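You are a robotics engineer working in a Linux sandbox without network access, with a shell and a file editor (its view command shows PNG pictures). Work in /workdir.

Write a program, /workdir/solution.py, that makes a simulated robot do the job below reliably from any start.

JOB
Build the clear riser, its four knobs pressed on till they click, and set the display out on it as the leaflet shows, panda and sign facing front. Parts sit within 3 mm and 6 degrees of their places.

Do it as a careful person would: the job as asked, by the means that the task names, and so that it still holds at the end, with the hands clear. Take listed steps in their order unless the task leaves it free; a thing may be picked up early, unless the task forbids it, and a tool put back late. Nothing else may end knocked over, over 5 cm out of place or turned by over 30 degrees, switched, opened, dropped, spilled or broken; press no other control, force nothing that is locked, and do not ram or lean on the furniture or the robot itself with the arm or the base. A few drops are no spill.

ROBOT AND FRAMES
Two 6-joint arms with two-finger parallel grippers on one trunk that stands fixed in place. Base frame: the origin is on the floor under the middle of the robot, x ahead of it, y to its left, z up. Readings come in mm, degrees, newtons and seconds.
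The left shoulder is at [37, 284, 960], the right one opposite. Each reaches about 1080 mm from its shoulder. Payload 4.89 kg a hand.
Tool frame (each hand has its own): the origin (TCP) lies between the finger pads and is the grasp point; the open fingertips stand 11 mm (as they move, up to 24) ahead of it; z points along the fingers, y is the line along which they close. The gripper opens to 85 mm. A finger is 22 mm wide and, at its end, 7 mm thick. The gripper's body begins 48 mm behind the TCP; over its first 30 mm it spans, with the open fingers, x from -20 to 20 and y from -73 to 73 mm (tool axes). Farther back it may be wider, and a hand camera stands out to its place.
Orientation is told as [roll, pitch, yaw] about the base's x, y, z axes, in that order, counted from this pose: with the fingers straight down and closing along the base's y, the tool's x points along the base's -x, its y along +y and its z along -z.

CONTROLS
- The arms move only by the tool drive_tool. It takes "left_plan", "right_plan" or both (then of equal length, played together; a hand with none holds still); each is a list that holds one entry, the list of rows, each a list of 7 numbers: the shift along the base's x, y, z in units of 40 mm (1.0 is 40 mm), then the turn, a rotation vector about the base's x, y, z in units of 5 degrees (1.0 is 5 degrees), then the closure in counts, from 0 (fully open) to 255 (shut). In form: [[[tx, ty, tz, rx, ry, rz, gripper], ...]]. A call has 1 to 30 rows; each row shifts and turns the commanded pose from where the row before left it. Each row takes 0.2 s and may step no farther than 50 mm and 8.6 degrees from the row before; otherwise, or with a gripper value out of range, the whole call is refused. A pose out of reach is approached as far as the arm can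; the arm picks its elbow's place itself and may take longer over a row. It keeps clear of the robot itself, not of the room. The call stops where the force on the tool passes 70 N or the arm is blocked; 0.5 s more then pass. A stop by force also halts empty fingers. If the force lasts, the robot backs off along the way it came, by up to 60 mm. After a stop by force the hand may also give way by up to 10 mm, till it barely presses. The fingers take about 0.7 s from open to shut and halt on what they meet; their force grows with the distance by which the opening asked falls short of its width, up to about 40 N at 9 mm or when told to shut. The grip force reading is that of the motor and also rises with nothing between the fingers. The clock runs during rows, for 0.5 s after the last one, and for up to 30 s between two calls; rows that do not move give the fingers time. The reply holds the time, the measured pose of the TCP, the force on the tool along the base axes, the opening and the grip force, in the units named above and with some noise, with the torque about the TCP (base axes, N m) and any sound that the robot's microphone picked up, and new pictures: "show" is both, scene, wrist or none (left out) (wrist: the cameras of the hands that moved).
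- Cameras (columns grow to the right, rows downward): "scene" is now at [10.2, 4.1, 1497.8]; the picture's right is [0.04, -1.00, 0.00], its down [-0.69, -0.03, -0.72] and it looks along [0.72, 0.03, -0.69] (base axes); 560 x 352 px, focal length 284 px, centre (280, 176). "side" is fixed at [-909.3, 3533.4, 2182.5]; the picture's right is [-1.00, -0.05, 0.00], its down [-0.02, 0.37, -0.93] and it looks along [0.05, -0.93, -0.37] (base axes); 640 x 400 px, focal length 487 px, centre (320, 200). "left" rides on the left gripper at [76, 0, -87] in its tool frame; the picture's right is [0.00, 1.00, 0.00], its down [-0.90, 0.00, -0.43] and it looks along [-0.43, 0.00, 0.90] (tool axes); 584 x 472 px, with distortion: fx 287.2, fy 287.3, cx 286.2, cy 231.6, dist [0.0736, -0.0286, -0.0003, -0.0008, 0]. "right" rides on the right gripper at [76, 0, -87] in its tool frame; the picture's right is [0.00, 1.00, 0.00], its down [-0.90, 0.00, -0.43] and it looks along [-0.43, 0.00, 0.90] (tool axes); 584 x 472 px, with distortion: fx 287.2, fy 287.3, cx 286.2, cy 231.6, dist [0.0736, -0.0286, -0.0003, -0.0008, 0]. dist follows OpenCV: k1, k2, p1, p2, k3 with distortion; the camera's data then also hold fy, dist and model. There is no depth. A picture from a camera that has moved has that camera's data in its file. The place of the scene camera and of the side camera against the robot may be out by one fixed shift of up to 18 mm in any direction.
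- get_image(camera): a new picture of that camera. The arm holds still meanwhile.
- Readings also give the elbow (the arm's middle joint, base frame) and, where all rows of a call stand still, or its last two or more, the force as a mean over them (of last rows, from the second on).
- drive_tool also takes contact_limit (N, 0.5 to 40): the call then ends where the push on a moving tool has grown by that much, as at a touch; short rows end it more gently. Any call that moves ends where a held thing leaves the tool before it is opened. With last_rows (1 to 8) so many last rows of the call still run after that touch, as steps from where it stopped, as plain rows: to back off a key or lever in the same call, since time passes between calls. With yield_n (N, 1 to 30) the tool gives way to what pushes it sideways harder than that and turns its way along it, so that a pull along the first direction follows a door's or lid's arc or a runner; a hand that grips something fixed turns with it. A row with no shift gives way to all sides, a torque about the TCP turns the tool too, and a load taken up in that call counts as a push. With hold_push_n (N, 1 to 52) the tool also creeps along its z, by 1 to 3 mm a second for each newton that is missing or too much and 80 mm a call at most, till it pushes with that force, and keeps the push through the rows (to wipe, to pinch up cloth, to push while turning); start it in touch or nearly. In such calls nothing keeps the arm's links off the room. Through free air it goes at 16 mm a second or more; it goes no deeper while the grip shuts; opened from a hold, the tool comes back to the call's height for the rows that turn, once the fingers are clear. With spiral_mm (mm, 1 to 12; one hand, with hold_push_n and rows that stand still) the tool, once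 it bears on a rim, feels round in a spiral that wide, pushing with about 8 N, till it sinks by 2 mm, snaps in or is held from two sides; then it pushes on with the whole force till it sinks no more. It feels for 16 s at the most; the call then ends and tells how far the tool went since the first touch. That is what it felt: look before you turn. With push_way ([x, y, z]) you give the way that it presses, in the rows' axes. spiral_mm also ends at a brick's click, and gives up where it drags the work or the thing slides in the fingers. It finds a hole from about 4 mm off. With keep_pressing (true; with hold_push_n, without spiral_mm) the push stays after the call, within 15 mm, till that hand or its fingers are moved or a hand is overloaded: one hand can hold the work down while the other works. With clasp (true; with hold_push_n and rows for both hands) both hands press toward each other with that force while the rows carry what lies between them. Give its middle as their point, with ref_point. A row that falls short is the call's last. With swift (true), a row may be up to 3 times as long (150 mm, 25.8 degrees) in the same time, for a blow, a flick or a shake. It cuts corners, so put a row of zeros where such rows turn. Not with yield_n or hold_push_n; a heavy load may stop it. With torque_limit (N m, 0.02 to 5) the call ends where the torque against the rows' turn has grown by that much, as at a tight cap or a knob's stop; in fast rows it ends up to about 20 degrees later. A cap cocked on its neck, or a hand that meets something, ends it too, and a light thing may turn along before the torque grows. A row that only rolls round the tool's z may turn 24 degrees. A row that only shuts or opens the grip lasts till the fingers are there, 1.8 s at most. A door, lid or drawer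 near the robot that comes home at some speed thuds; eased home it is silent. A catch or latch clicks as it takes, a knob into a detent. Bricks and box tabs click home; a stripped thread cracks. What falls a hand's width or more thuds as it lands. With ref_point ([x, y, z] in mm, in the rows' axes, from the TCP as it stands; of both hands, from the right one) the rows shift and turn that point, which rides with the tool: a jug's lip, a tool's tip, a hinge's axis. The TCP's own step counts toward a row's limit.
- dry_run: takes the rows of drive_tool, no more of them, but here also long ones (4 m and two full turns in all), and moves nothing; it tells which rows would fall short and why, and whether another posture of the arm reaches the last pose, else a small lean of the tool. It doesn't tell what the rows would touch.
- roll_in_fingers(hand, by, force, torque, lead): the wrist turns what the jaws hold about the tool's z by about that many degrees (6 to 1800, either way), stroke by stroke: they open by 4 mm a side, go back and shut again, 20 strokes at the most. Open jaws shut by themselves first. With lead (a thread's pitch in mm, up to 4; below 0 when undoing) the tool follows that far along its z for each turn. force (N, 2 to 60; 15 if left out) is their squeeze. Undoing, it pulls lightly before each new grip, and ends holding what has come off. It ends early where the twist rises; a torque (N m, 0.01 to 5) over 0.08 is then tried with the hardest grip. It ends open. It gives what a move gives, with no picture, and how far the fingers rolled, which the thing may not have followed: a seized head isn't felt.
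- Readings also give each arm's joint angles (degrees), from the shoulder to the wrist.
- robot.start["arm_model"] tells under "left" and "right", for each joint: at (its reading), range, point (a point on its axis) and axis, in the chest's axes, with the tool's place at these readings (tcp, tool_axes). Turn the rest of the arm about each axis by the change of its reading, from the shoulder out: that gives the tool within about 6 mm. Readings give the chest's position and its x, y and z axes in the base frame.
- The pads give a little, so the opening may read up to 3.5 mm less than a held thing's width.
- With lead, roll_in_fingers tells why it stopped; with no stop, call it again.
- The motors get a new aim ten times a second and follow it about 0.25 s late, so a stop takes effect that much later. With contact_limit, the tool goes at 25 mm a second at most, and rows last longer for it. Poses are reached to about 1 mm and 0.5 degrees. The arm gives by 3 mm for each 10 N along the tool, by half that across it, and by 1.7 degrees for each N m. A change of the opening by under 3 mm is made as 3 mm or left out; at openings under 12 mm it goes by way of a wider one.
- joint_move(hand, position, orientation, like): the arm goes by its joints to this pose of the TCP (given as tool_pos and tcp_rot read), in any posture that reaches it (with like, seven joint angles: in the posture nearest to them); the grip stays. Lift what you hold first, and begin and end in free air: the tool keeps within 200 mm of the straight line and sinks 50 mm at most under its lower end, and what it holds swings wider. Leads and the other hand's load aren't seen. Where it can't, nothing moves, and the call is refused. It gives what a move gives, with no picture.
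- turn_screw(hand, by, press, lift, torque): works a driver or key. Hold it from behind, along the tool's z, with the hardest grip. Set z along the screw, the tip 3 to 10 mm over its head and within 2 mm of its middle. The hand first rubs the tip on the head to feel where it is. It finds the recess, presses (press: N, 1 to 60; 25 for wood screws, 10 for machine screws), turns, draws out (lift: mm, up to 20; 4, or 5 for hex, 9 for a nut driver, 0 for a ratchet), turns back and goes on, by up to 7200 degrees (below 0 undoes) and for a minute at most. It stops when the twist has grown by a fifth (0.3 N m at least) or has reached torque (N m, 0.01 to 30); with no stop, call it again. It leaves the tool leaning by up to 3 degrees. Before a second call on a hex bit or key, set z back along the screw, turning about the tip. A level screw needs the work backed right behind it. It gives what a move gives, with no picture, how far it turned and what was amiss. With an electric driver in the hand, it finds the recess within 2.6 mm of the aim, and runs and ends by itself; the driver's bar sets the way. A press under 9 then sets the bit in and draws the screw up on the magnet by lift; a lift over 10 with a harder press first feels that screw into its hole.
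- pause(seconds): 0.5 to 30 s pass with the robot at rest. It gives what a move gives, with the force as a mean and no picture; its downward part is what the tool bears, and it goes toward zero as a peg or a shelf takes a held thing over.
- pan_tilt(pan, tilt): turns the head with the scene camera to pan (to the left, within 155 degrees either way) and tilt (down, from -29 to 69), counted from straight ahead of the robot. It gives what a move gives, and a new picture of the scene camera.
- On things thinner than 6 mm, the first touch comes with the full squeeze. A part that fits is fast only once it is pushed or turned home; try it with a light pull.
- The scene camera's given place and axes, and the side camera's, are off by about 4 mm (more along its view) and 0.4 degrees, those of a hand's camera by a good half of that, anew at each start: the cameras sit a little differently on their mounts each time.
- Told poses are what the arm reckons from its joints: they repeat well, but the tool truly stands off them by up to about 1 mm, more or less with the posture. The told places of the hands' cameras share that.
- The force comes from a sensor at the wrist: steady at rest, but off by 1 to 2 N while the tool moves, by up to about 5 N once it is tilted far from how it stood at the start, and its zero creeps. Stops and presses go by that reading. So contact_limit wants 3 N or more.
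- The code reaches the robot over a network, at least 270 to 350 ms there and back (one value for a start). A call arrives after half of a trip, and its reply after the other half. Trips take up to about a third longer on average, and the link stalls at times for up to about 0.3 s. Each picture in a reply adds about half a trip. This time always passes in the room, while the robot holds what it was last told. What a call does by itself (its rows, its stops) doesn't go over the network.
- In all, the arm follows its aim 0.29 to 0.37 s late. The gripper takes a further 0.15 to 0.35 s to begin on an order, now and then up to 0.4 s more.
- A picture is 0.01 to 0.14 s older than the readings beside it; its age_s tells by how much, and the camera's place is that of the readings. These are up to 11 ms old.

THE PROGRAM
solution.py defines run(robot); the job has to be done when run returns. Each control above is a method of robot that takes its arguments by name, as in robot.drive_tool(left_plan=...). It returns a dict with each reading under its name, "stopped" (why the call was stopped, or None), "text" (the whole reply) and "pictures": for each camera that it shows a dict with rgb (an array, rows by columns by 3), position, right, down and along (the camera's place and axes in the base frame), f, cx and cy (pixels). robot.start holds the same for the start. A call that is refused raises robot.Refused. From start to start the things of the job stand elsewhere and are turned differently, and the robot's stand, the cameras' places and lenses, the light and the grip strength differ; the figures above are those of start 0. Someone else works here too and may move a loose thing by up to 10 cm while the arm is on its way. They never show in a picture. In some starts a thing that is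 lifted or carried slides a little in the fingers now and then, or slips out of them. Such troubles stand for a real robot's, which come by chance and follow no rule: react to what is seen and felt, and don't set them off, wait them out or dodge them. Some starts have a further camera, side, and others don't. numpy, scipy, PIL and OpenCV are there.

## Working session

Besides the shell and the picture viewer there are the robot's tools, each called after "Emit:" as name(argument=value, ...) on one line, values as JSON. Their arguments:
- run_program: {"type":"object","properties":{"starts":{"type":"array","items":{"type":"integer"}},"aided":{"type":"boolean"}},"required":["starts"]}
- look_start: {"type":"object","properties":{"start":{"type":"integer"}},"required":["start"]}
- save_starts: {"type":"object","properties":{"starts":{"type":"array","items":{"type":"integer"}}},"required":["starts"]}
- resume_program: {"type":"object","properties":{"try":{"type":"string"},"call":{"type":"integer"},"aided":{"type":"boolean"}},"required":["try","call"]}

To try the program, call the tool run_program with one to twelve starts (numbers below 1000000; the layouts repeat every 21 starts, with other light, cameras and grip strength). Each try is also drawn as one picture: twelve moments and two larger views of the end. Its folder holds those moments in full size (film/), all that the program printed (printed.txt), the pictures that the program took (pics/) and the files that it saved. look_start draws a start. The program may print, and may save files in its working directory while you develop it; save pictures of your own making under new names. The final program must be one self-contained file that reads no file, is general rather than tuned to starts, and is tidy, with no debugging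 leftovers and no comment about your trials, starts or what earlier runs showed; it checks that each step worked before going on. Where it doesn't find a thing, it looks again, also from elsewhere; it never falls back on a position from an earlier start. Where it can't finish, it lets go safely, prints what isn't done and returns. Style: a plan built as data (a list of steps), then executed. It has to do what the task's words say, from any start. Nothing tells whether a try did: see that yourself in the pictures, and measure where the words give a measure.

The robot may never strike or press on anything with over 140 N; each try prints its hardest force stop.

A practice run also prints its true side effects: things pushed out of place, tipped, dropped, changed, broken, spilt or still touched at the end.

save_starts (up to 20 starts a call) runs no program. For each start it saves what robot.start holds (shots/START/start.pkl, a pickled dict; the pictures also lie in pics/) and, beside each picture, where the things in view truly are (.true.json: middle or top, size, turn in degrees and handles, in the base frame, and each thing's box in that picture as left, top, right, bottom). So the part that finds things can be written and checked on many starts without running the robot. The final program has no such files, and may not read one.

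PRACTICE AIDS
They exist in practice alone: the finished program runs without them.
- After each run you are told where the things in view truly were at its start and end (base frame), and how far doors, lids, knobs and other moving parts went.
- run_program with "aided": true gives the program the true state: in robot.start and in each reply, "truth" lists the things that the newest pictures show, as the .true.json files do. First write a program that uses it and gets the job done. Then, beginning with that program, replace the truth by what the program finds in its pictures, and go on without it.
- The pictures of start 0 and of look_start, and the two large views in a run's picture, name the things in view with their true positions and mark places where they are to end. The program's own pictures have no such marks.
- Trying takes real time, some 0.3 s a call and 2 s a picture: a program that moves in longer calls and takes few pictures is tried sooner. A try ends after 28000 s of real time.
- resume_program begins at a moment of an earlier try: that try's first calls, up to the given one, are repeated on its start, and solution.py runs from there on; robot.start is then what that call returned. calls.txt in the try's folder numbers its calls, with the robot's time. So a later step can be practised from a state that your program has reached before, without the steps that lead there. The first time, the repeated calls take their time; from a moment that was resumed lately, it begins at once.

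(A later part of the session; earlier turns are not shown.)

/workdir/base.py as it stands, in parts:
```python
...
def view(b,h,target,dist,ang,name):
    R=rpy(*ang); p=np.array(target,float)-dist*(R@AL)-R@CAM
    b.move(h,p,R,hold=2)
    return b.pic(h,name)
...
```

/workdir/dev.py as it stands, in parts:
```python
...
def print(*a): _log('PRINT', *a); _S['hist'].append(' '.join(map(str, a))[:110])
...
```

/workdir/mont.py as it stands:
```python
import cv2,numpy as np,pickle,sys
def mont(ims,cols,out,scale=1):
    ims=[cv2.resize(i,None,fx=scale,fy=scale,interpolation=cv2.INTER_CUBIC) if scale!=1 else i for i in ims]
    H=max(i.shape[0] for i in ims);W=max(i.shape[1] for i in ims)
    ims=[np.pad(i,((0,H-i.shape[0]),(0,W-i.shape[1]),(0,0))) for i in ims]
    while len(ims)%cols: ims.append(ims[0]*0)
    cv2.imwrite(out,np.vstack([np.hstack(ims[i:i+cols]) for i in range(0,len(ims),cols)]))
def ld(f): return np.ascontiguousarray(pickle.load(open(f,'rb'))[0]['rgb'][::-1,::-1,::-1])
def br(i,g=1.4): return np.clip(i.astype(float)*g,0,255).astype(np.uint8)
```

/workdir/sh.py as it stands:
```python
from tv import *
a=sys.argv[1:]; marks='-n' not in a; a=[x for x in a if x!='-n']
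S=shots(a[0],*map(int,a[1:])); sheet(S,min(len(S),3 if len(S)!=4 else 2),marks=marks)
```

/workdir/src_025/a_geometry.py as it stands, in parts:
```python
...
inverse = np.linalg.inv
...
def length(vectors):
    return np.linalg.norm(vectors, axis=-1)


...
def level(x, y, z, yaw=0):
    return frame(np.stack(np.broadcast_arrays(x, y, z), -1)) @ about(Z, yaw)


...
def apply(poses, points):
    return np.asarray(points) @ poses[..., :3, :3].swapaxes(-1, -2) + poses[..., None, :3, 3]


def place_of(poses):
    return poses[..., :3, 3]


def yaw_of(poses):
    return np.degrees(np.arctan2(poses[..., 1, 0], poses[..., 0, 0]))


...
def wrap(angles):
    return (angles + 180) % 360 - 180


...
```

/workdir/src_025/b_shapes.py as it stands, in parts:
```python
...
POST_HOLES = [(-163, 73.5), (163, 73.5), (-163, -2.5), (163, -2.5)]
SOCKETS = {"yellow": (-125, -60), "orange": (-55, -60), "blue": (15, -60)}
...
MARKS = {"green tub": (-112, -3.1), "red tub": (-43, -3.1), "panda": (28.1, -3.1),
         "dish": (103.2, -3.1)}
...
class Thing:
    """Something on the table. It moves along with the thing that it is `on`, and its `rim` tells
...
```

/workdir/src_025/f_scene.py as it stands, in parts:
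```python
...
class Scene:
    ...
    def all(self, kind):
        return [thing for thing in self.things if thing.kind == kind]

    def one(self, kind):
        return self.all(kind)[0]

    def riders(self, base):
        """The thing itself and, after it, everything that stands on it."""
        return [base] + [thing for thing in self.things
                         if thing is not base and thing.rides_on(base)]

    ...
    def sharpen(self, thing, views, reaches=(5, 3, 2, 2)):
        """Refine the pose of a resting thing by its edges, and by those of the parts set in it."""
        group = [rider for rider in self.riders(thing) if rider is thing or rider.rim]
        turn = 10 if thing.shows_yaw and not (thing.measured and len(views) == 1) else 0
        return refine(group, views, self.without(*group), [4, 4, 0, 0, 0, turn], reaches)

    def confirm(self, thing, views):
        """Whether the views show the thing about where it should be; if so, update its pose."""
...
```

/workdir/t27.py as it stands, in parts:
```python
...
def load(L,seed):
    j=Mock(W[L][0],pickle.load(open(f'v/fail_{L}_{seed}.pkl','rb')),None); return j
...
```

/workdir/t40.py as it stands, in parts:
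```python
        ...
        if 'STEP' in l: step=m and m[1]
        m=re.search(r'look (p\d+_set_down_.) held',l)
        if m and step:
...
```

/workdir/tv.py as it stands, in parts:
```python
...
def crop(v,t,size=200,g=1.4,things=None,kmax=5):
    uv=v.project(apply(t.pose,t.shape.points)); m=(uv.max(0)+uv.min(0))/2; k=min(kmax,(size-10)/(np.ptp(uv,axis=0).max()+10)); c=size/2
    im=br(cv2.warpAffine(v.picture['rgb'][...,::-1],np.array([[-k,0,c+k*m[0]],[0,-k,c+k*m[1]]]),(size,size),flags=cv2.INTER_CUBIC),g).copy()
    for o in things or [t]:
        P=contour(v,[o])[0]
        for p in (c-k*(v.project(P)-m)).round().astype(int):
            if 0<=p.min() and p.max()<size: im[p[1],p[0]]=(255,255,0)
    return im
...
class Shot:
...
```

```bash
cd /workdir; ls runs/025_start72 | grep -v "^p[0-9]" | head -20; ls shots | head -30; python -c "
import json,glob
f=sorted(glob.glob('shots/0/pics/*.true.json'))[0]; print(f); d=json.load(open(f)); print(str(d)[:2500])"
```

```text
calls.txt
end.pkl
endtruth.pkl
film
film.png
log.txt
pics
printed.txt
solution.py
0
1
10
11
12
13
14
15
16
17
18
19
2
3
4
5
6
7
8
9
shots/0/pics/000_left.true.json
{'time_s': 0.0, 'things': [{'name': 'riser plinth', 'centre': [903.0, 40.0, 756.0], 'size': [380.0, 190.0, 32.0], 'yaw': -91.0, 'tilt': 0, 'foot_top_z': [740.0, 772.0], 'box': [48, 267, 318, 373]}, {'name': 'riser post', 'centre': [956.0, 454.0, 801.0], 'size': [15.0, 15.0, 113.0], 'yaw': -89.0, 'tilt': 0, 'foot_top_z': [745.0, 858.0]}, {'name': 'riser post', 'centre': [956.0, 406.0, 801.0], 'size': [15.0, 15.0, 113.0], 'yaw': -89.0, 'tilt': 0, 'foot_top_z': [745.0, 858.0]}, {'name': 'riser post', 'centre': [957.0, 358.0, 801.0], 'size': [15.0, 15.0, 113.0], 'yaw': -89.0, 'tilt': 0, 'foot_top_z': [745.0, 858.0], 'box': [384, 347, 417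, 413]}, {'name': 'riser post', 'centre': [958.0, 310.0, 801.0], 'size': [15.0, 15.0, 113.0], 'yaw': -89.0, 'tilt': 0, 'foot_top_z': [745.0, 858.0], 'box': [356, 347, 380, 412]}, {'name': 'clear riser deck', 'centre': [688.0, 64.0, 755.0], 'size': [360.0, 115.0, 30.0], 'yaw': 97.0, 'tilt': 0, 'foot_top_z': [740.0, 770.0], 'box': [37, 129, 333, 245]}, {'name': 'small cocoa tub', 'centre': [789.0, -239.0, 784.0], 'size': [58.0, 46.0, 88.0], 'yaw': -104.0, 'tilt': 0, 'foot_top_z': [740.0, 828.0], 'box': [-17, 246, 11, 292]}, {'name': 'small cocoa tub', 'centre': [968.0, -341.0, 784.0], 'size': [58.0, 46.0, 88.0], 'yaw': 11.0, 'tilt': 0, 'foot_top_z': [740.0, 828.0], 'box': [-18, 347, -7, 369]}, {'name': 'panda ornament', 'centre': [854.0, -469.0, 780.0], 'size': [52.0, 52.0, 80.0], 'yaw': 110.0, 'tilt': 0, 'foot_top_z': [740.0, 820.0]}, {'name': 'oblong sweet dish', 'centre': [653.0, -201.0, 750.0], 'size': [56.0, 102.0, 20.0], 'yaw': 82.0, 'tilt': 0, 'foot_top_z': [740.0, 760.0], 'box': [-18, 129, 5, 209]}, {'name': 'foil truffle', 'centre': [660.0, -376.0, 750.0], 'size': [22.0, 22.0, 20.0], 'yaw': 139.0, 'tilt': 0, 'foot_top_z': [740.0, 759.0]}, {'name': 'foil truffle', 'centre': [856.0, -224.0, 750.0], 'size': [22.0, 22.0, 20.0], 'yaw': 96.0, 'tilt': 0, 'foot_top_z': [740.0, 759.0], 'box': [3, 290, 27, 307]}, {'name': 'foil truffle', 'centre': [882.0, -393.0, 750.0], 'size': [22.0, 22.0, 20.0], 'yaw': -79.0, 'tilt': 0, 'foot_top_z': [740.0, 759.0]}, {'name': 'roast sample tin', 'centre': [784.0, 308.0, 771.0], 'size': [37.0, 37.0, 62.0], 'yaw': -175.0, 'tilt': 0, 'foot_top_z': [740.0, 802.0], 'box': [356, 245, 396, 291]}, {'name': 'roast sample tin', 'centre': [787.0, 554.0, 771.0], 'size': [37.0, 37.0, 62.0], 'yaw': 82.0, 'tilt': 0, 'foot_top_z': [740.0, 802.0], 'box':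 [527, 247, 588, 295]}, {'name': 'roast sample tin', 'cent
```

View /workdir/runs/025_start72/film.png

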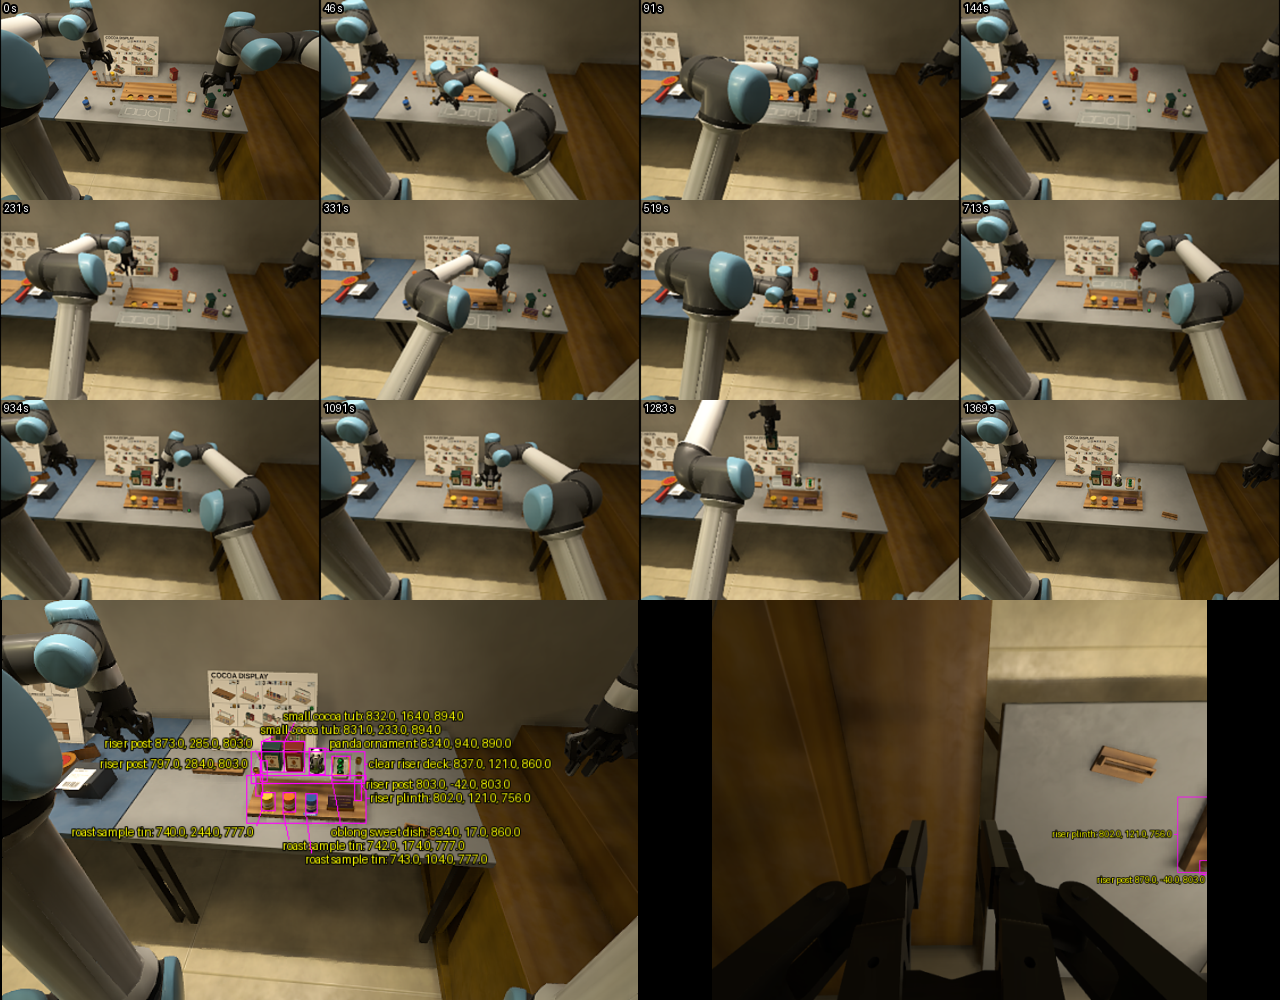

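```bash
cd /workdir && cat > t43.py <<'E'
from tv import *
import os
for d in sorted(sum([glob.glob(f'runs/{r}_start*') for r in sys.argv[1:]],[])):
    seq=[]; pl=None
    for f in sorted(glob.glob(d+'/p*.pkl')):
        s=pickle.load(open(f,'rb')); st=s['step']
        if not any(k in st for k in ('knob','measure the deck','on its mark','truffle','display')) and not ('lay the deck' in st and s['held'] is None): continue
        T={o['name']:o for o in s['truth']}
        pl=T.get('riser plinth',pl); dk=T.get('clear riser deck')
        if not (pl and dk) or dk['centre'][2]<850: continue
        yaw=yaw_of(s['things'][0][1])
        r=apply(inverse(level(*pl['centre'][:2],0,yaw)),[dk['centre']])[0,:2]-(0,35.5)
        key=(tuple(dk['centre'][:2]),tuple(pl['centre'][:2]))
        if not seq or seq[-1][0]!=key: seq.append((key,r,st[:12]))
    print(d[5:],' | '.join(f'{s} {r}' for k,r,s in seq))
E
python t43.py 024 025
```

```text
024_start45 lay the deck [ 0.5 -0.5] | measure the  [-0.5 -0.5] | set the gree [ 0.5 -0.5]
024_start47 
024_start48 lay the deck [-0.9 -0.5]
024_start49 
024_start50 
024_start52 
024_start53 lay the deck [0.6 0.5] | set knob 1 o [ 0.6 -0.5] | set knob 2 o [-0.4 -0.5]
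024_start54 lay the deck [-0.7 -0.5] | set knob 1 o [-1.7 -0.5] | set knob 2 o [-0.7 -0.5]
024_start55 lay the deck [-0.5 -0.5] | set knob 1 o [ 0.5 -0.5]
024_start57 lay the deck [ 1.1 -0.5] | measure the  [ 1.1 -1.5]
024_start59 
024_start61 lay the deck [-0.6 -0.5] | set knob 2 o [ 0.4 -0.5]
025_start63 lay the deck [ 0.2 -0.5] | set knob 3 o [-0.8 -0.5]
025_start64 lay the deck [ 1.  -0.5]
025_start65 lay the deck [ 0.7 -0.5] | press knob 3 [-0.3 -0.5] | press knob 4 [ 0.7 -0.5] | measure the  [-0.3 -0.5]
025_start67 
025_start68 lay the deck [ 0.4 -0.5] | set knob 2 o [0.5 0.5] | set knob 3 o [ 0.4 -0.5]
025_start70 lay the deck [-0.1 -0.5] | set knob 1 o [ 0.9 -0.5] | set knob 2 o [-0.1 -0.5] | set knob 3 o [-1.1 -0.5] | set knob 4 o [-0.1 -0.5]
025_start71 lay the deck [ 1.3 -1.5] | set knob 2 o [ 0.3 -1.5] | press knob 2 [ 0.3 -0.5] | set the gree [ 0.3 -1.5] | set the red  [ 0.3 -0.5] | set the dish [ 0.3 -1.5] | lay truffle  [ 0.4 -0.5]
025_start72 lay the deck [-0.4 -0.5] | lay truffle  [ 0.6 -0.5] | lay truffle  [-0.4 -0.5] | lay truffle  [ 0.6 -0.5]
025_start73 lay the deck [-0.7 -0.5]
025_start77 lay the deck [ 0.3 -0.5]
025_start79 lay the deck [-0.4 -0.4] | set knob 2 o [ 0.6 -0.5] | press knob 2 [ 0.5 -1.5] | press knob 3 [ 0.6 -0.5] | measure the  [ 0.5 -1.5]
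025_start81 lay the deck [ 1.  -0.5] | set knob 1 o [ 0.  -0.4] | set knob 3 o [-0.  -1.4]
```

```bash
cd /workdir && cat > t44.py <<'E'
"""glance at the deck: its lines alone (A, as run) against the whole riser (B)"""
from tv import *
import os
R=[]
for d in sorted(sum([glob.glob(f'runs/{r}_start*') for r in sys.argv[1:]],[])):
    F=sorted(glob.glob(d+'/p*.pkl'))
    for i,f in enumerate(F[:-1]):
        if '_set_down_' not in f or '_check_' not in F[i+1]: continue
        if 'on its mark' not in pickle.load(open(f,'rb'))['step']: continue
        s,c=Shot(f),Shot(F[i+1]); th=s.held; k=th.kind
        if k not in MARKS or c.things[s.things.index(th)].on is None: continue
        pl,deck=s.scene.one('plinth'),s.scene.one('deck')
        A=c.scene.one('deck').pose
        # true frame from all truths of this phase
        T={}
        for g in F[max(i-6,0):i+6]:
            for o in pickle.load(open(g,'rb'))['truth']:
                if any(n in o['name'] for n in ('plinth','riser post','tin','deck','knob')): T[o['name'],tuple(o['centre'])]=o
        P=pl.pose; W=[(0,0.3,16),(0,35.3,120)]+[(*a,63) for a in POST_HOLES]+[(*a,37) for a in SOCKETS.values()]+[(*a,119) for a in POST_HOLES]
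        pr=[(np.array(w),np.array(o['centre'])) for o in T.values() for w in W if length(apply(P,[w])[0]-o['centre'])<5]
        x=least_squares(lambda v: np.concatenate([(apply(P@level(v[0],v[1],0,v[2]),[a])[0]-b)[:2] for a,b in pr]),np.zeros(3)).x; P=P@level(x[0],x[1],0,x[2])
        m=np.array([*MARKS[k],5.]); nom=apply(P@level(0,35.5,105),[m])[0]
        o=[o for o in c.truth if k.split()[-1] in o['name']]
        if not o: continue
        o=min(o,key=lambda o:length((o['centre']-nom)[:2])); e=(o['centre']-nom)[:2]
        if length(e)>5: continue
        # B: rigid riser, yaw from the earlier plinth measure
        deck.local=level(0,35.5,105); pl.measured=True
        n,sh=s.scene.sharpen(pl,[s.view]); 
        dB=(apply(deck.pose,[m])-apply(A,[m]))[0,:2]
        ey=wrap(o['yaw']-yaw_of(P)); ey=(ey+90)%180-90
        R.append(np.r_[e,e+dB,n,sh,ey]); print(d[5:],k.ljust(9),f[-5],'A',e,'B',e+dB,'n',n,'%.2f'%sh,len(pr))
R=np.array(R); np.set_printoptions(precision=2); print(R.mean(0),R.std(0),abs(R).max(0),R.min(0),sep='\n')
E
python t44.py 023 024 025 | tail -45
```

```text
025_start63 panda     r A [-0.7  1. ] B [0.3 0.7] n 274 0.57 10
025_start64 green tub r A [ 0.9 -1.4] B [ 1.2 -1. ] n 386 0.77 14
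025_start64 red tub   r A [-0.4 -0.4] B [0.4 0.1] n 237 0.62 11
025_start64 dish      r A [ 0.2 -1.2] B [ 0.3 -0.9] n 520 0.50 11
025_start64 panda     l A [-1.6  0.7] B [-0.1  0.1] n 247 0.54 11
025_start65 green tub r A [-0.4 -1.7] B [-0.4 -1.4] n 258 0.70 15
025_start65 red tub   l A [-0.9  0.3] B [-1.1 -0. ] n 309 0.61 11
025_start65 dish      r A [-1.5 -0.5] B [-1.4 -0.4] n 281 0.47 11
025_start65 panda     r A [-1.2 -0.6] B [-1.1 -0.6] n 321 0.64 9
025_start68 green tub r A [0.2 1.5] B [1. 2.] n 226 0.47 14
025_start68 red tub   r A [-0.8 -0.5] B [-0.4 -0.3] n 302 0.63 10
025_start68 dish      r A [-1.  -0.3] B [-0.5 -0.2] n 508 0.53 10
025_start68 panda     r A [-1.9  0.6] B [-0.5  0.5] n 279 0.50 9
025_start70 green tub r A [-1.1  0.9] B [-0.6  0.4] n 443 0.76 13
025_start70 red tub   r A [-2.8  1.7] B [-2.4  1.6] n 307 0.57 11
025_start70 red tub   l A [-0.8 -2.3] B [-0.3  0.1] n 319 0.60 11
025_start70 dish      r A [-1.2 -0.1] B [-0.9 -0.2] n 489 0.65 11
025_start70 panda     r A [-1.6  1.9] B [0.5 0.9] n 306 0.56 10
025_start71 green tub r A [-0.6 -0. ] B [-0.3 -0.5] n 358 0.77 12
025_start71 red tub   r A [-0.  1.] B [1.1 1. ] n 254 0.50 12
025_start71 dish      r A [-1.  -0.8] B [-0.8 -0.7] n 468 0.49 12
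025_start71 panda     r A [-0.5  0.1] B [ 1.  -0.1] n 297 0.57 9
025_start72 green tub l A [0.3 0.6] B [0.5 0.4] n 388 0.65 14
025_start72 red tub   r A [-2.   1.6] B [0.4 0.1] n 199 0.58 11
025_start72 dish      r A [-0.8  0.8] B [0.3 1. ] n 435 0.46 11
025_start72 panda     r A [-1.3  0.7] B [-0.2  1.2] n 326 0.54 10
025_start73 green tub r A [0.  1.7] B [0.2 1.8] n 430 0.61 13
025_start73 red tub   r A [-0.3  1.8] B [-0.2  1.4] n 325 0.68 9
025_start73 dish      r A [-1.1  1. ] B [-0.5  0.4] n 525 0.51 9
025_start73 panda     r A [-1.7  0.9] B [-1.   0.1] n 249 0.56 9
025_start77 green tub r A [ 0.6 -0.4] B [ 0.7 -0.3] n 357 0.75 13
025_start77 red tub   r A [-0.1 -0.4] B [0.5 0.3] n 234 0.72 9
025_start77 dish      r A [-0.4 -0.2] B [-0.4 -0.1] n 549 0.55 9
025_start77 panda     r A [-0.8 -1.3] B [ 0.3 -1. ] n 306 0.59 9
025_start79 green tub r A [-1.   0.3] B [-1.2  0.4] n 378 0.82 12
025_start79 red tub   r A [-1.  -0.9] B [-0.9 -0. ] n 253 0.65 11
025_start79 dish      r A [-0.3  0.2] B [-0.4 -0. ] n 265 0.41 11
025_start81 green tub r A [ 0.8 -0.9] B [ 1.4 -0.6] n 384 0.73 13
025_start81 red tub   r A [-2.4 -1. ] B [-1.1 -0.6] n 181 0.63 11
025_start81 dish      r A [-0.  -0.1] B [ 0.8 -0.2] n 450 0.44 11
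025_start81 panda     r A [-0.6  0.1] B [ 0.8 -0.3] n 267 0.50 10
[ -0.63  -0.06  -0.09  -0.01 357.69   0.59  -0.01]
[  0.87   0.91   0.83   0.76 109.74   0.09   0.88]
[  2.79   2.26   2.41   2.04 616.     0.82   4.12]
[-2.79 -2.26 -2.41 -1.53 88.    0.41 -4.12]
```

```bash
cd /workdir && cat > t45.py <<'E'
"""measured miss (rigid riser) against the true miss, at check and at the last look"""
from tv import *
import os
W=[(0,0.3,16),(0,35.3,120)]+[(*a,63) for a in POST_HOLES]+[(*a,37) for a in SOCKETS.values()]+[(*a,119) for a in POST_HOLES]
def trueframe(F,i,P):
    T={}
    for g in F[max(i-4,0):i+4]:
        for o in pickle.load(open(g,'rb'))['truth']:
            if any(n in o['name'] for n in ('plinth','riser post','tin','deck','knob')): T[o['name'],tuple(o['centre'])]=o
    pr=[(np.array(w),np.array(o['centre'])) for o in T.values() for w in W if length(apply(P,[w])[0]-o['centre'])<5]
    x=least_squares(lambda v: np.concatenate([(apply(P@level(v[0],v[1],0,v[2]),[a])[0]-b)[:2] for a,b in pr]),np.zeros(3)).x; return P@level(x[0],x[1],0,x[2])
def cmp(s,th,P,truth):
    pl=s.scene.one('plinth'); o=[o for o in truth if th.kind.split()[-1] in o['name']]
    if not o: return
    o=min(o,key=lambda o:length(o['centre']-th.centre)); 
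    e=(apply(inverse(pl.pose),[th.centre])-apply(inverse(P),[o['centre']]))[0,:2]; y=(yaw_of(th.pose)-yaw_of(pl.pose)-o['yaw']+yaw_of(P)+90)%180-90
    return np.r_[e,y*(th.kind!='truffle')]
R={}
for d in sorted(sum([glob.glob(f'runs/{r}_start*') for r in sys.argv[1:]],[])):
    F=sorted(glob.glob(d+'/p*.pkl')); done=False
    for i,f in enumerate(F):
        if '_check_' not in f and '_look_at_ends_' not in f: continue
        st=pickle.load(open(f,'rb'))['step']
        if '_check_' in f and 'on its mark' in st and '_check_' not in F[i-1]:
            s=Shot(f); pl,deck=s.scene.one('plinth'),s.scene.one('deck'); th=s.scene.one(st[8:-12])
            if th.on is not deck: continue
            deck.local=level(0,35.5,105); P=trueframe(F,i,pl.pose)
            ok=s.scene.confirm(pl,[s.view]),s.scene.confirm(th,[s.view]); e=cmp(s,th,P,s.truth)
            if e is not None and all(ok): R.setdefault(('check',th.kind),[]).append(e)
            else: print(f,ok,e)
        if '_look_at_ends_' in f and 'over' in st and not done:
            done=True; s,s2=Shot(f),Shot(F[i+1]); V=[s.view,s2.view]; pl,deck=s.scene.one('plinth'),s.scene.one('deck')
            deck.local=level(0,35.5,105); P=trueframe(F,i,pl.pose); ok=s.scene.confirm(pl,V)
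            print(d,ok,place_of(inverse(P)@pl.pose),'%.2f'%yaw_of(inverse(P)@pl.pose))
            for th in s.scene.riders(deck)[1:]:
                ok=s.scene.confirm(th,V); e=cmp(s,th,P,s.truth+s2.truth)
                if e is not None and ok: R.setdefault(('over',th.kind),[]).append(e)
                else: print(f,th.kind,ok,e)
np.set_printoptions(precision=2)
for k in sorted(R): r=np.array(R[k]); print(k,len(r),r.mean(0),r.std(0),abs(r).max(0))
E
python t45.py 023 024 025 | tail -45
```

```text
runs/023_start11 True [ 0.6 -0.1  0. ] 0.08
runs/023_start12 True [ 0.2 -0.9  0. ] 0.14
runs/023_start17 True [-0.5 -0.5  0. ] -0.06
runs/023_start19/p390_check_r.pkl (np.True_, np.False_) [-0.7  5.5 -3.1]
runs/023_start27 True [-0. -0.  0.] -0.02
runs/023_start8 True [-0.6 -0.7  0. ] 0.08
runs/024_start45 True [-0.4 -0.4  0. ] 0.04
runs/024_start48 True [ 0.3 -0.5  0. ] -0.07
runs/024_start53 True [-0.4 -0.3  0. ] -0.08
runs/024_start55 True [-0.4 -0.3  0. ] 0.04
runs/024_start57 True [-0.8  1.1  0. ] -0.09
runs/024_start61 True [-0.4  0.3  0. ] 0.01
runs/025_start64 True [-0.9 -0.7  0. ] -0.01
runs/025_start65 True [-0.8 -1.5  0. ] 0.07
runs/025_start68 True [-0.9 -0.9  0. ] -0.08
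runs/025_start70 True [0.7 0.5 0. ] -0.07
runs/025_start71 True [ 0.1 -0.6  0. ] 0.19
runs/025_start72 True [0.5 0.3 0. ] -0.28
runs/025_start77 True [-0.2  0.2  0. ] -0.01
runs/025_start79/p111_check_r.pkl (np.True_, np.False_) [ 0.4  5.1 -0.5]
runs/025_start79/p153_check_r.pkl (np.True_, np.False_) [0.4 5.1 0.5]
runs/025_start81 True [-0.2  0.1  0. ] 0.02
('check', 'dish') 23 [-0.45  0.1   0.09] [0.61 0.48 0.35] [1.54 0.85 0.81]
('check', 'green tub') 22 [ 0.07 -0.13 -0.09] [0.58 0.43 0.31] [1.4  0.86 0.73]
('check', 'panda') 20 [-0.17  0.08  0.75] [0.72 0.43 0.47] [1.34 0.97 1.6 ]
('check', 'red tub') 24 [-0.16 -0.07 -0.04] [0.59 0.4  0.28] [1.28 0.87 0.63]
('over', 'dish') 19 [-0.12  0.17  0.09] [0.37 0.37 0.35] [0.85 0.62 0.78]
('over', 'green tub') 18 [ 0.01 -0.49 -0.17] [0.34 0.4  0.33] [0.89 1.07 0.8 ]
('over', 'panda') 17 [0.01 0.58 0.42] [0.4  0.4  0.38] [0.64 1.49 0.86]
('over', 'red tub') 19 [ 0.07 -0.42  0.15] [0.42 0.34 0.34] [0.8  0.92 0.87]
('over', 'truffle') 56 [0.04 0.05 0.  ] [0.38 0.4  0.  ] [0.78 0.94 0.  ]
```

```bash
cd /workdir && awk '/STEP set the panda/{p=1} p' runs/025_start79/log.txt | cut -c1-210 | head -40; echo ......; grep -n -B14 -A12 "p153_check" runs/025_start79/log.txt | cut -c1-210
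```

```text
1172.5 STEP set the panda on its mark call 428
1172.5   plan panda upright [ 876.4 -474.2  740. ] -> [840.7 -12.1 850. ] R c1.2 w38 o53 | lean 0 roll -98 spare 105 | lean 0 roll -74 spare 25 0.1s
1178.8   #429 r 22 d [  34.1 -387.7  -57.6] g 96  -> [877.2, -473.7, 857.4] F [0.2, -0.5, -0.7] w 53.6 0.1 
1178.8   look p109_take_r 
1178.8   confirm panda True n 197 share 0.71 like 0.57 [ 877.3 -474.1  740. ] -94.8 err [ 0.3  0.9 -0.5] yaw 0.2 tilt 0.0/0
1181.0   #431 r 2 d [ 1.6 -0.5  0. ] g 96  -> [879.2, -474.4, 857.6] F [-0.4, -0.1, -0.5] w 53.6 0.0 
1185.2   #432 r 16 d [ -0.4   0.2 -70.7] g 96 {'contact_limit': 6} -> [879.6, -474.7, 787.4] F [-0.1, 0.1, -0.1] w 53.6 0.0 
1187.4   #433 r 4 d [0. 0. 0.] g 177  -> [879.6, -474.7, 787.5] F [0.3, -0.2, 0.6] w 37.2 30.5 
1194.5   #434 r 30 d [-31.1 385.2 182. ] g 177  -> [849.9, -89.4, 969.4] F [0.0, -0.6, -1.1] w 37.2 30.7 
1196.8   #435 r 7 d [-6.2 77.  -0. ] g 177  -> [843.4, -11.9, 969.1] F [0.2, -0.7, -1.5] w 37.2 30.7 
1196.8   look p110_set_down_r held err [ 0.9  1.5 -0.9] yaw -0.3 tilt 0.1/0
1196.8   confirm deck True n 42 share 0.66 like 0.68 [842.4  16.1 845. ] -87.3 err [0.4 1.1 0. ] yaw -0.3 tilt 0.0/0
1198.8   #437 r 2 d [-1.2 -0.6  0. ] g 177  -> [842.3, -13.2, 969.2] F [0.4, -0.5, -1.4] w 37.2 30.3 
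1204.2   #438 r 21 d [ -0.1   0.7 -73.7] g 177 {'contact_limit': 4} -> [842.3, -11.2, 897.9] F [-0.2, -0.8, 0.5] w 37.2 30.3 stopped in row 21: TOUCH
1206.5   #439 r 4 d [0. 0. 0.] g 123  -> [842.3, -11.2, 897.7] F [0.3, -0.4, -0.7] w 44.5 0.0 
1208.5   #440 r 5 d [-0.2 -0.1 73.1] g 123  -> [841.7, -11.8, 970.3] F [0.2, 0.2, -1.2] w 44.5 0.0 
1208.5   look p111_check_r 
1208.5   confirm deck False n 30 share 0.49 like 0.13 [842.4  16.1 845. ] -87.3 err [0.4 1.1 0. ] yaw -0.3 tilt 0.0/0
1211.6   #442 r 7 d [-40.4 -13.8 110. ] g 123  -> [801.3, -25.7, 1080.7] F [0.0, -0.3, -1.0] w 44.5 0.1 
1211.6   look p112_check_r 
1211.6   confirm deck True n 59 share 0.61 like 0.65 [841.3  15.8 845. ] -87.3 err [-0.7  0.8  0. ] yaw -0.3 tilt 0.0/0
1214.7   #444 r 7 d [ 38.   13.1 -96. ] g 123  -> [839.5, -12.7, 984.6] F [-0.4, -0.6, -1.0] w 44.5 0.0 
1214.7   confirm panda False n 46 share 0.25 like 0.08 [839.5 -12.4 850. ] -87.3 err [  43.5   13.6 -184.5] yaw -0.3 tilt 0.0/0
1214.7 PRINT set the panda on its mark: the panda is not where it was put; trying again
1221.7   #445 r 26 d [-44.8  71.6   1.3] g 0  -> [794.6, 59.3, 985.1] F [0.5, 0.0, -1.1] w 85.1 0.0 
1221.7   look p113_lookouts_r 
1225.7   #447 r 12 d [-39.1 -71.7 -41.6] g 0  -> [756.1, -13.1, 944.5] F [0.5, 0.6, -0.5] w 85.1 0.1 
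1225.7   look p114_lookouts_r 
1229.7   #449 r 12 d [ 41.4 -72.   -1. ] g 0  -> [797.6, -85.0, 942.7] F [0.0, -0.2, -0.8] w 85.1 0.1 
1229.7   look p115_lookouts_r 
1229.7   discover panda True lying 90 like 0.45 [ 864.1 -103.2  881.8] -127.7 err [ 58.4  -7.5 -72.7] yaw -7.7 tilt 101.0/5 3.5s
1240.7   #451 r 30 d [-12.   25.5  34.9] g 0  -> [784.9, -58.5, 978.2] F [0.4, -0.9, -2.5] w 85.1 0.0 
1240.7   look p116_examine_r 
1245.5   #453 r 16 d [ 6.1 14.5 -0.6] g 0  -> [790.6, -44.3, 977.5] F [0.3, -0.2, 0.1] w 85.1 0.0 
1245.5   look p117_examine_r 
1250.3   #455 r 16 d [  0.4 -70.8   0.1] g 0  -> [791.1, -114.9, 977.3] F [0.2, 0.5, 0.5] w 85.1 0.2 
1250.3   look p118_examine_r 
1255.0   #457 r 16 d [ 70.  -12.5   0.3] g 0  -> [860.8, -127.2, 977.6] F [0.2, -0.4, -1.1] w 85.1 0.2 heard: thud
1255.0   look p119_examine_r 
1255.0   refine panda n 169 share 0.20 change [ 1.9 -1.7  0.2] [ 0.7 -4.8 -3.7] err [223.2 425.9 123. ] yaw 121.5 tilt 112.0/101
......
761-1490.2   #539 r 14 d [-26.9  45.8 -18.3] g 96  -> [660.0, -457.1, 865.0] F [0.5, 0.0, -0.6] w 53.2 0.0 
762-1490.2   look p151_take_r 
763-1490.2   confirm panda True n 182 share 0.69 like 0.64 [ 658.7 -456.   740. ] -133.3 err [-0.3  1.  -0.5] yaw -0.3 tilt 0.0/0
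764-1492.3   #541 r 2 d [-0.2  0.   0. ] g 96  -> [659.9, -457.2, 864.9] F [0.3, -0.3, -0.6] w 53.2 0.0 
765-1496.8   #542 r 17 d [ -0.1   0.1 -78. ] g 96 {'contact_limit': 6} -> [660.2, -457.5, 786.4] F [0.6, 0.4, -0.3] w 53.2 0.1 
766-1499.2   #543 r 4 d [0. 0. 0.] g 177  -> [660.3, -457.5, 786.6] F [1.0, 0.4, 0.0] w 37.2 31.3 
767-1506.3   #544 r 30 d [143.4 353.3 182. ] g 177  -> [802.1, -104.9, 968.9] F [0.8, 0.1, -0.8] w 37.2 30.3 
768-1508.9   #545 r 8 d [37.3 91.9 -0. ] g 177  -> [839.3, -13.6, 969.0] F [0.4, -0.4, -0.8] w 37.2 31.5 
769-1508.9   look p152_set_down_r held err [-0.2  0.3 -0.1] yaw 0.4 tilt 0.2/0
770-1508.9   confirm deck True n 36 share 0.61 like 0.59 [841.5  16.  845. ] -87.3 err [-0.5  1.   0. ] yaw -0.3 tilt 0.0/0
771-1511.0   #547 r 2 d [1.9 1.5 0. ] g 177  -> [841.3, -11.5, 968.2] F [0.0, -0.3, -1.0] w 37.2 30.9 
772-1516.1   #548 r 21 d [ -0.1  -0.6 -73.6] g 177 {'contact_limit': 4} -> [841.8, -11.7, 896.6] F [-0.3, 0.0, 1.5] w 37.2 30.3 
773-1518.3   #549 r 4 d [0. 0. 0.] g 123  -> [841.4, -11.7, 895.5] F [0.3, -0.4, -0.6] w 44.5 0.2 
774-1520.4   #550 r 5 d [ 0.   0.  75.1] g 123  -> [841.7, -11.7, 970.2] F [0.9, 0.0, -1.7] w 44.5 0.0 
775:1520.4   look p153_check_r 
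776-1520.4   confirm deck False n 32 share 0.40 like 0.17 [841.5  16.  845. ] -87.3 err [-0.5  1.   0. ] yaw -0.3 tilt 0.0/0
777-1523.4   #552 r 7 d [-41.5 -14.1 110. ] g 123  -> [800.1, -25.9, 1080.1] F [0.2, 0.4, -1.7] w 44.1 0.0 
778-1523.4   look p154_check_r 
779-1523.4   confirm deck True n 46 share 0.57 like 0.66 [840.8  15.7 845. ] -87.3 err [-1.2  0.7  0. ] yaw -0.3 tilt 0.0/0
780-1526.5   #554 r 7 d [ 38.3  13.1 -96. ] g 123  -> [838.3, -12.4, 984.0] F [0.4, -0.1, -1.4] w 44.5 0.0 
781-1526.5   confirm panda False n 51 share 0.28 like 0.10 [839.  -12.5 850. ] -87.3 err [  45.    14.5 -184.5] yaw 0.7 tilt 0.0/0
782-1526.5 PRINT set the panda on its mark: the panda is not where it was put; trying again
783-1533.4   #555 r 26 d [-43.7  71.4   1.9] g 0  -> [794.3, 58.6, 986.1] F [0.3, 0.2, -0.8] w 85.1 0.2 
784-1533.4   look p155_lookouts_r 
785-1537.4   #557 r 12 d [-39.2 -71.1 -42.6] g 0  -> [754.5, -12.9, 943.8] F [0.5, 0.4, -0.1] w 85.1 0.1 
786-1537.4   look p156_lookouts_r 
787-1541.3   #559 r 12 d [ 42.5 -72.3  -0.3] g 0  -> [797.1, -84.8, 942.7] F [0.9, 0.0, -0.4] w 85.1 0.0 
```

```bash
cd /workdir && python sh.py 025_start79 109 110 111 112 152 153 -n && python - <<'E'
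import pickle,glob
for n in (109,110,111,112,113,151,152,153,154,155):
    d=pickle.load(open(glob.glob(f'/workdir/runs/025_start79/p{n}_*')[0],'rb'))
    print(n,d['tool'][:3,3].round(1),[(o['centre'],o['yaw'],o['tilt']) for o in d['truth'] if 'panda' in o['name']])
E
```

```text
109 [ 877.2 -473.7  857.4] [([877.0, -475.0, 780.0], -95.0, 0)]
110 [843.4 -11.9 969.1] [([841.0, -13.0, 962.0], -87.0, 0)]
111 [841.7 -11.8 970.3] [([836.0, -12.0, 964.0], -87.0, 0)]
112 [ 801.3  -25.7 1080.7] [([796.0, -26.0, 1074.0], -87.0, 0)]
113 [794.6  59.3 985.1] [([817.0, 72.0, 989.0], 120.0, 5)]
151 [ 660.  -457.1  865. ] [([659.0, -457.0, 780.0], -133.0, 0)]
152 [839.3 -13.6 969. ] [([838.0, -14.0, 962.0], -88.0, 0)]
153 [841.7 -11.7 970.2] [([836.0, -12.0, 964.0], -88.0, 0)]
154 [ 800.1  -25.9 1080.1] [([794.0, -27.0, 1074.0], -88.0, 0)]
155 [794.3  58.6 986.1] [([710.0, 44.0, 101.0], 89.0, 105)]
```

View /workdir/v/a.png

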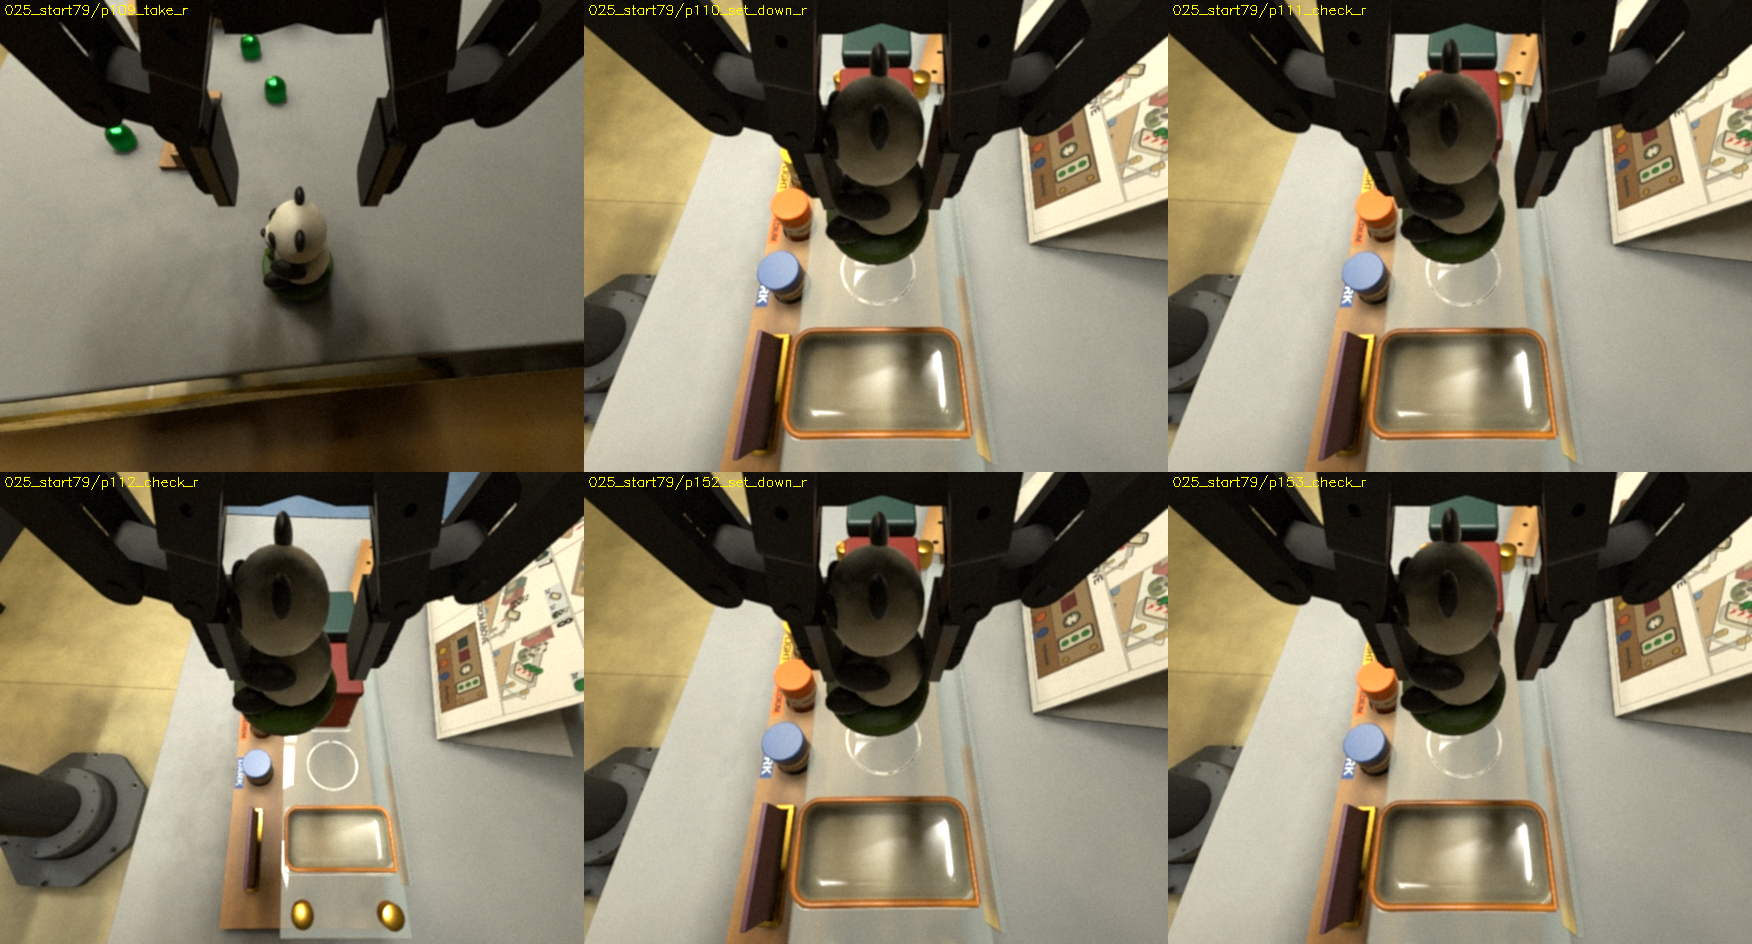

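```bash
cd /workdir && cat > t46.py <<'E'
from tv import *
ims=[]
for d in sorted(glob.glob('runs/02[345]_start*')):
    for f in sorted(glob.glob(d+'/p*_examine_*.pkl')):
        r=pickle.load(open(f,'rb'))
        if 'panda' not in r['step']: continue
        o=[o for o in r['truth'] if 'panda' in o['name']]
        if not o or o[0]['tilt']>1 or o[0]['centre'][2]>790: continue
        s=Shot(f); t=Thing('panda',level(*o[0]['centre'][:2],740,o[0]['yaw'])); s.scene.sharpen(t,[s.view])
        e=apply(inverse(t.pose),[s.view.eye])[0]; az=np.degrees(np.arctan2(e[0],-e[1]))
        im=crop(s.view,t,330,g=1.7); cv2.putText(im,'%d el %d'%(az,np.degrees(np.arctan2(e[2]-40,length(e[:2])))),(4,14),0,.5,(0,255,255)); ims.append((az,im))
ims.sort(key=lambda a:abs(a[0])); print(len(ims))
ims=[ims[i][1] for i in np.linspace(0,len(ims)*0.75,10).astype(int)]
mont(ims,5,'v/a.png')
E
python t46.py; grep -h -A5 "plan panda upright" runs/02[345]_start*/log.txt >/dev/null; for f in runs/02[345]_start*/log.txt; do grep -E " 4 d \[0. 0. 0.\] g (177|168) " $f | sed 's/.* w //' | tr '\n' ';'; done
```

```text
24
38.0 38.8 ;26.5 0.0 heard: thud;29.2 0.1 ;25.6 0.1 ;38.2 43.3 ;26.3 0.0 ;38.1 41.0 ;25.5 0.1 ;38.1 41.2 ;26.5 0.6 ;26.5 0.1 ;25.5 0.1 ;25.5 0.0 ;37.2 37.1 ;28.5 0.1 ;37.2 37.4 ;26.0 0.1 ;37.2 38.7 ;38.0 38.9 ;38.0 35.9 ;37.2 36.6 ;28.5 0.0 ;37.2 36.9 ;28.8 0.1 ;38.0 34.5 ;37.1 34.8 ;28.3 0.1 ;38.0 43.9 ;28.8 0.0 ;37.7 39.3 ;38.1 30.7 ;28.3 0.2 ;37.6 37.2 ;37.1 36.3 ;38.1 36.8 ;37.2 36.0 ;28.9 0.1 ;28.9 0.1 ;37.9 34.0 ;37.2 33.8 ;25.5 0.0 ;38.1 32.0 ;25.5 0.1 ;37.7 42.4 ;28.7 0.1 ;28.7 0.0 ;38.1 34.0 ;28.7 0.3 ;38.1 35.1 ;28.4 0.0 ;37.2 30.5 ;38.0 30.6 ;37.2 31.3 ;38.1 29.4 ;28.5 0.0 ;
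```

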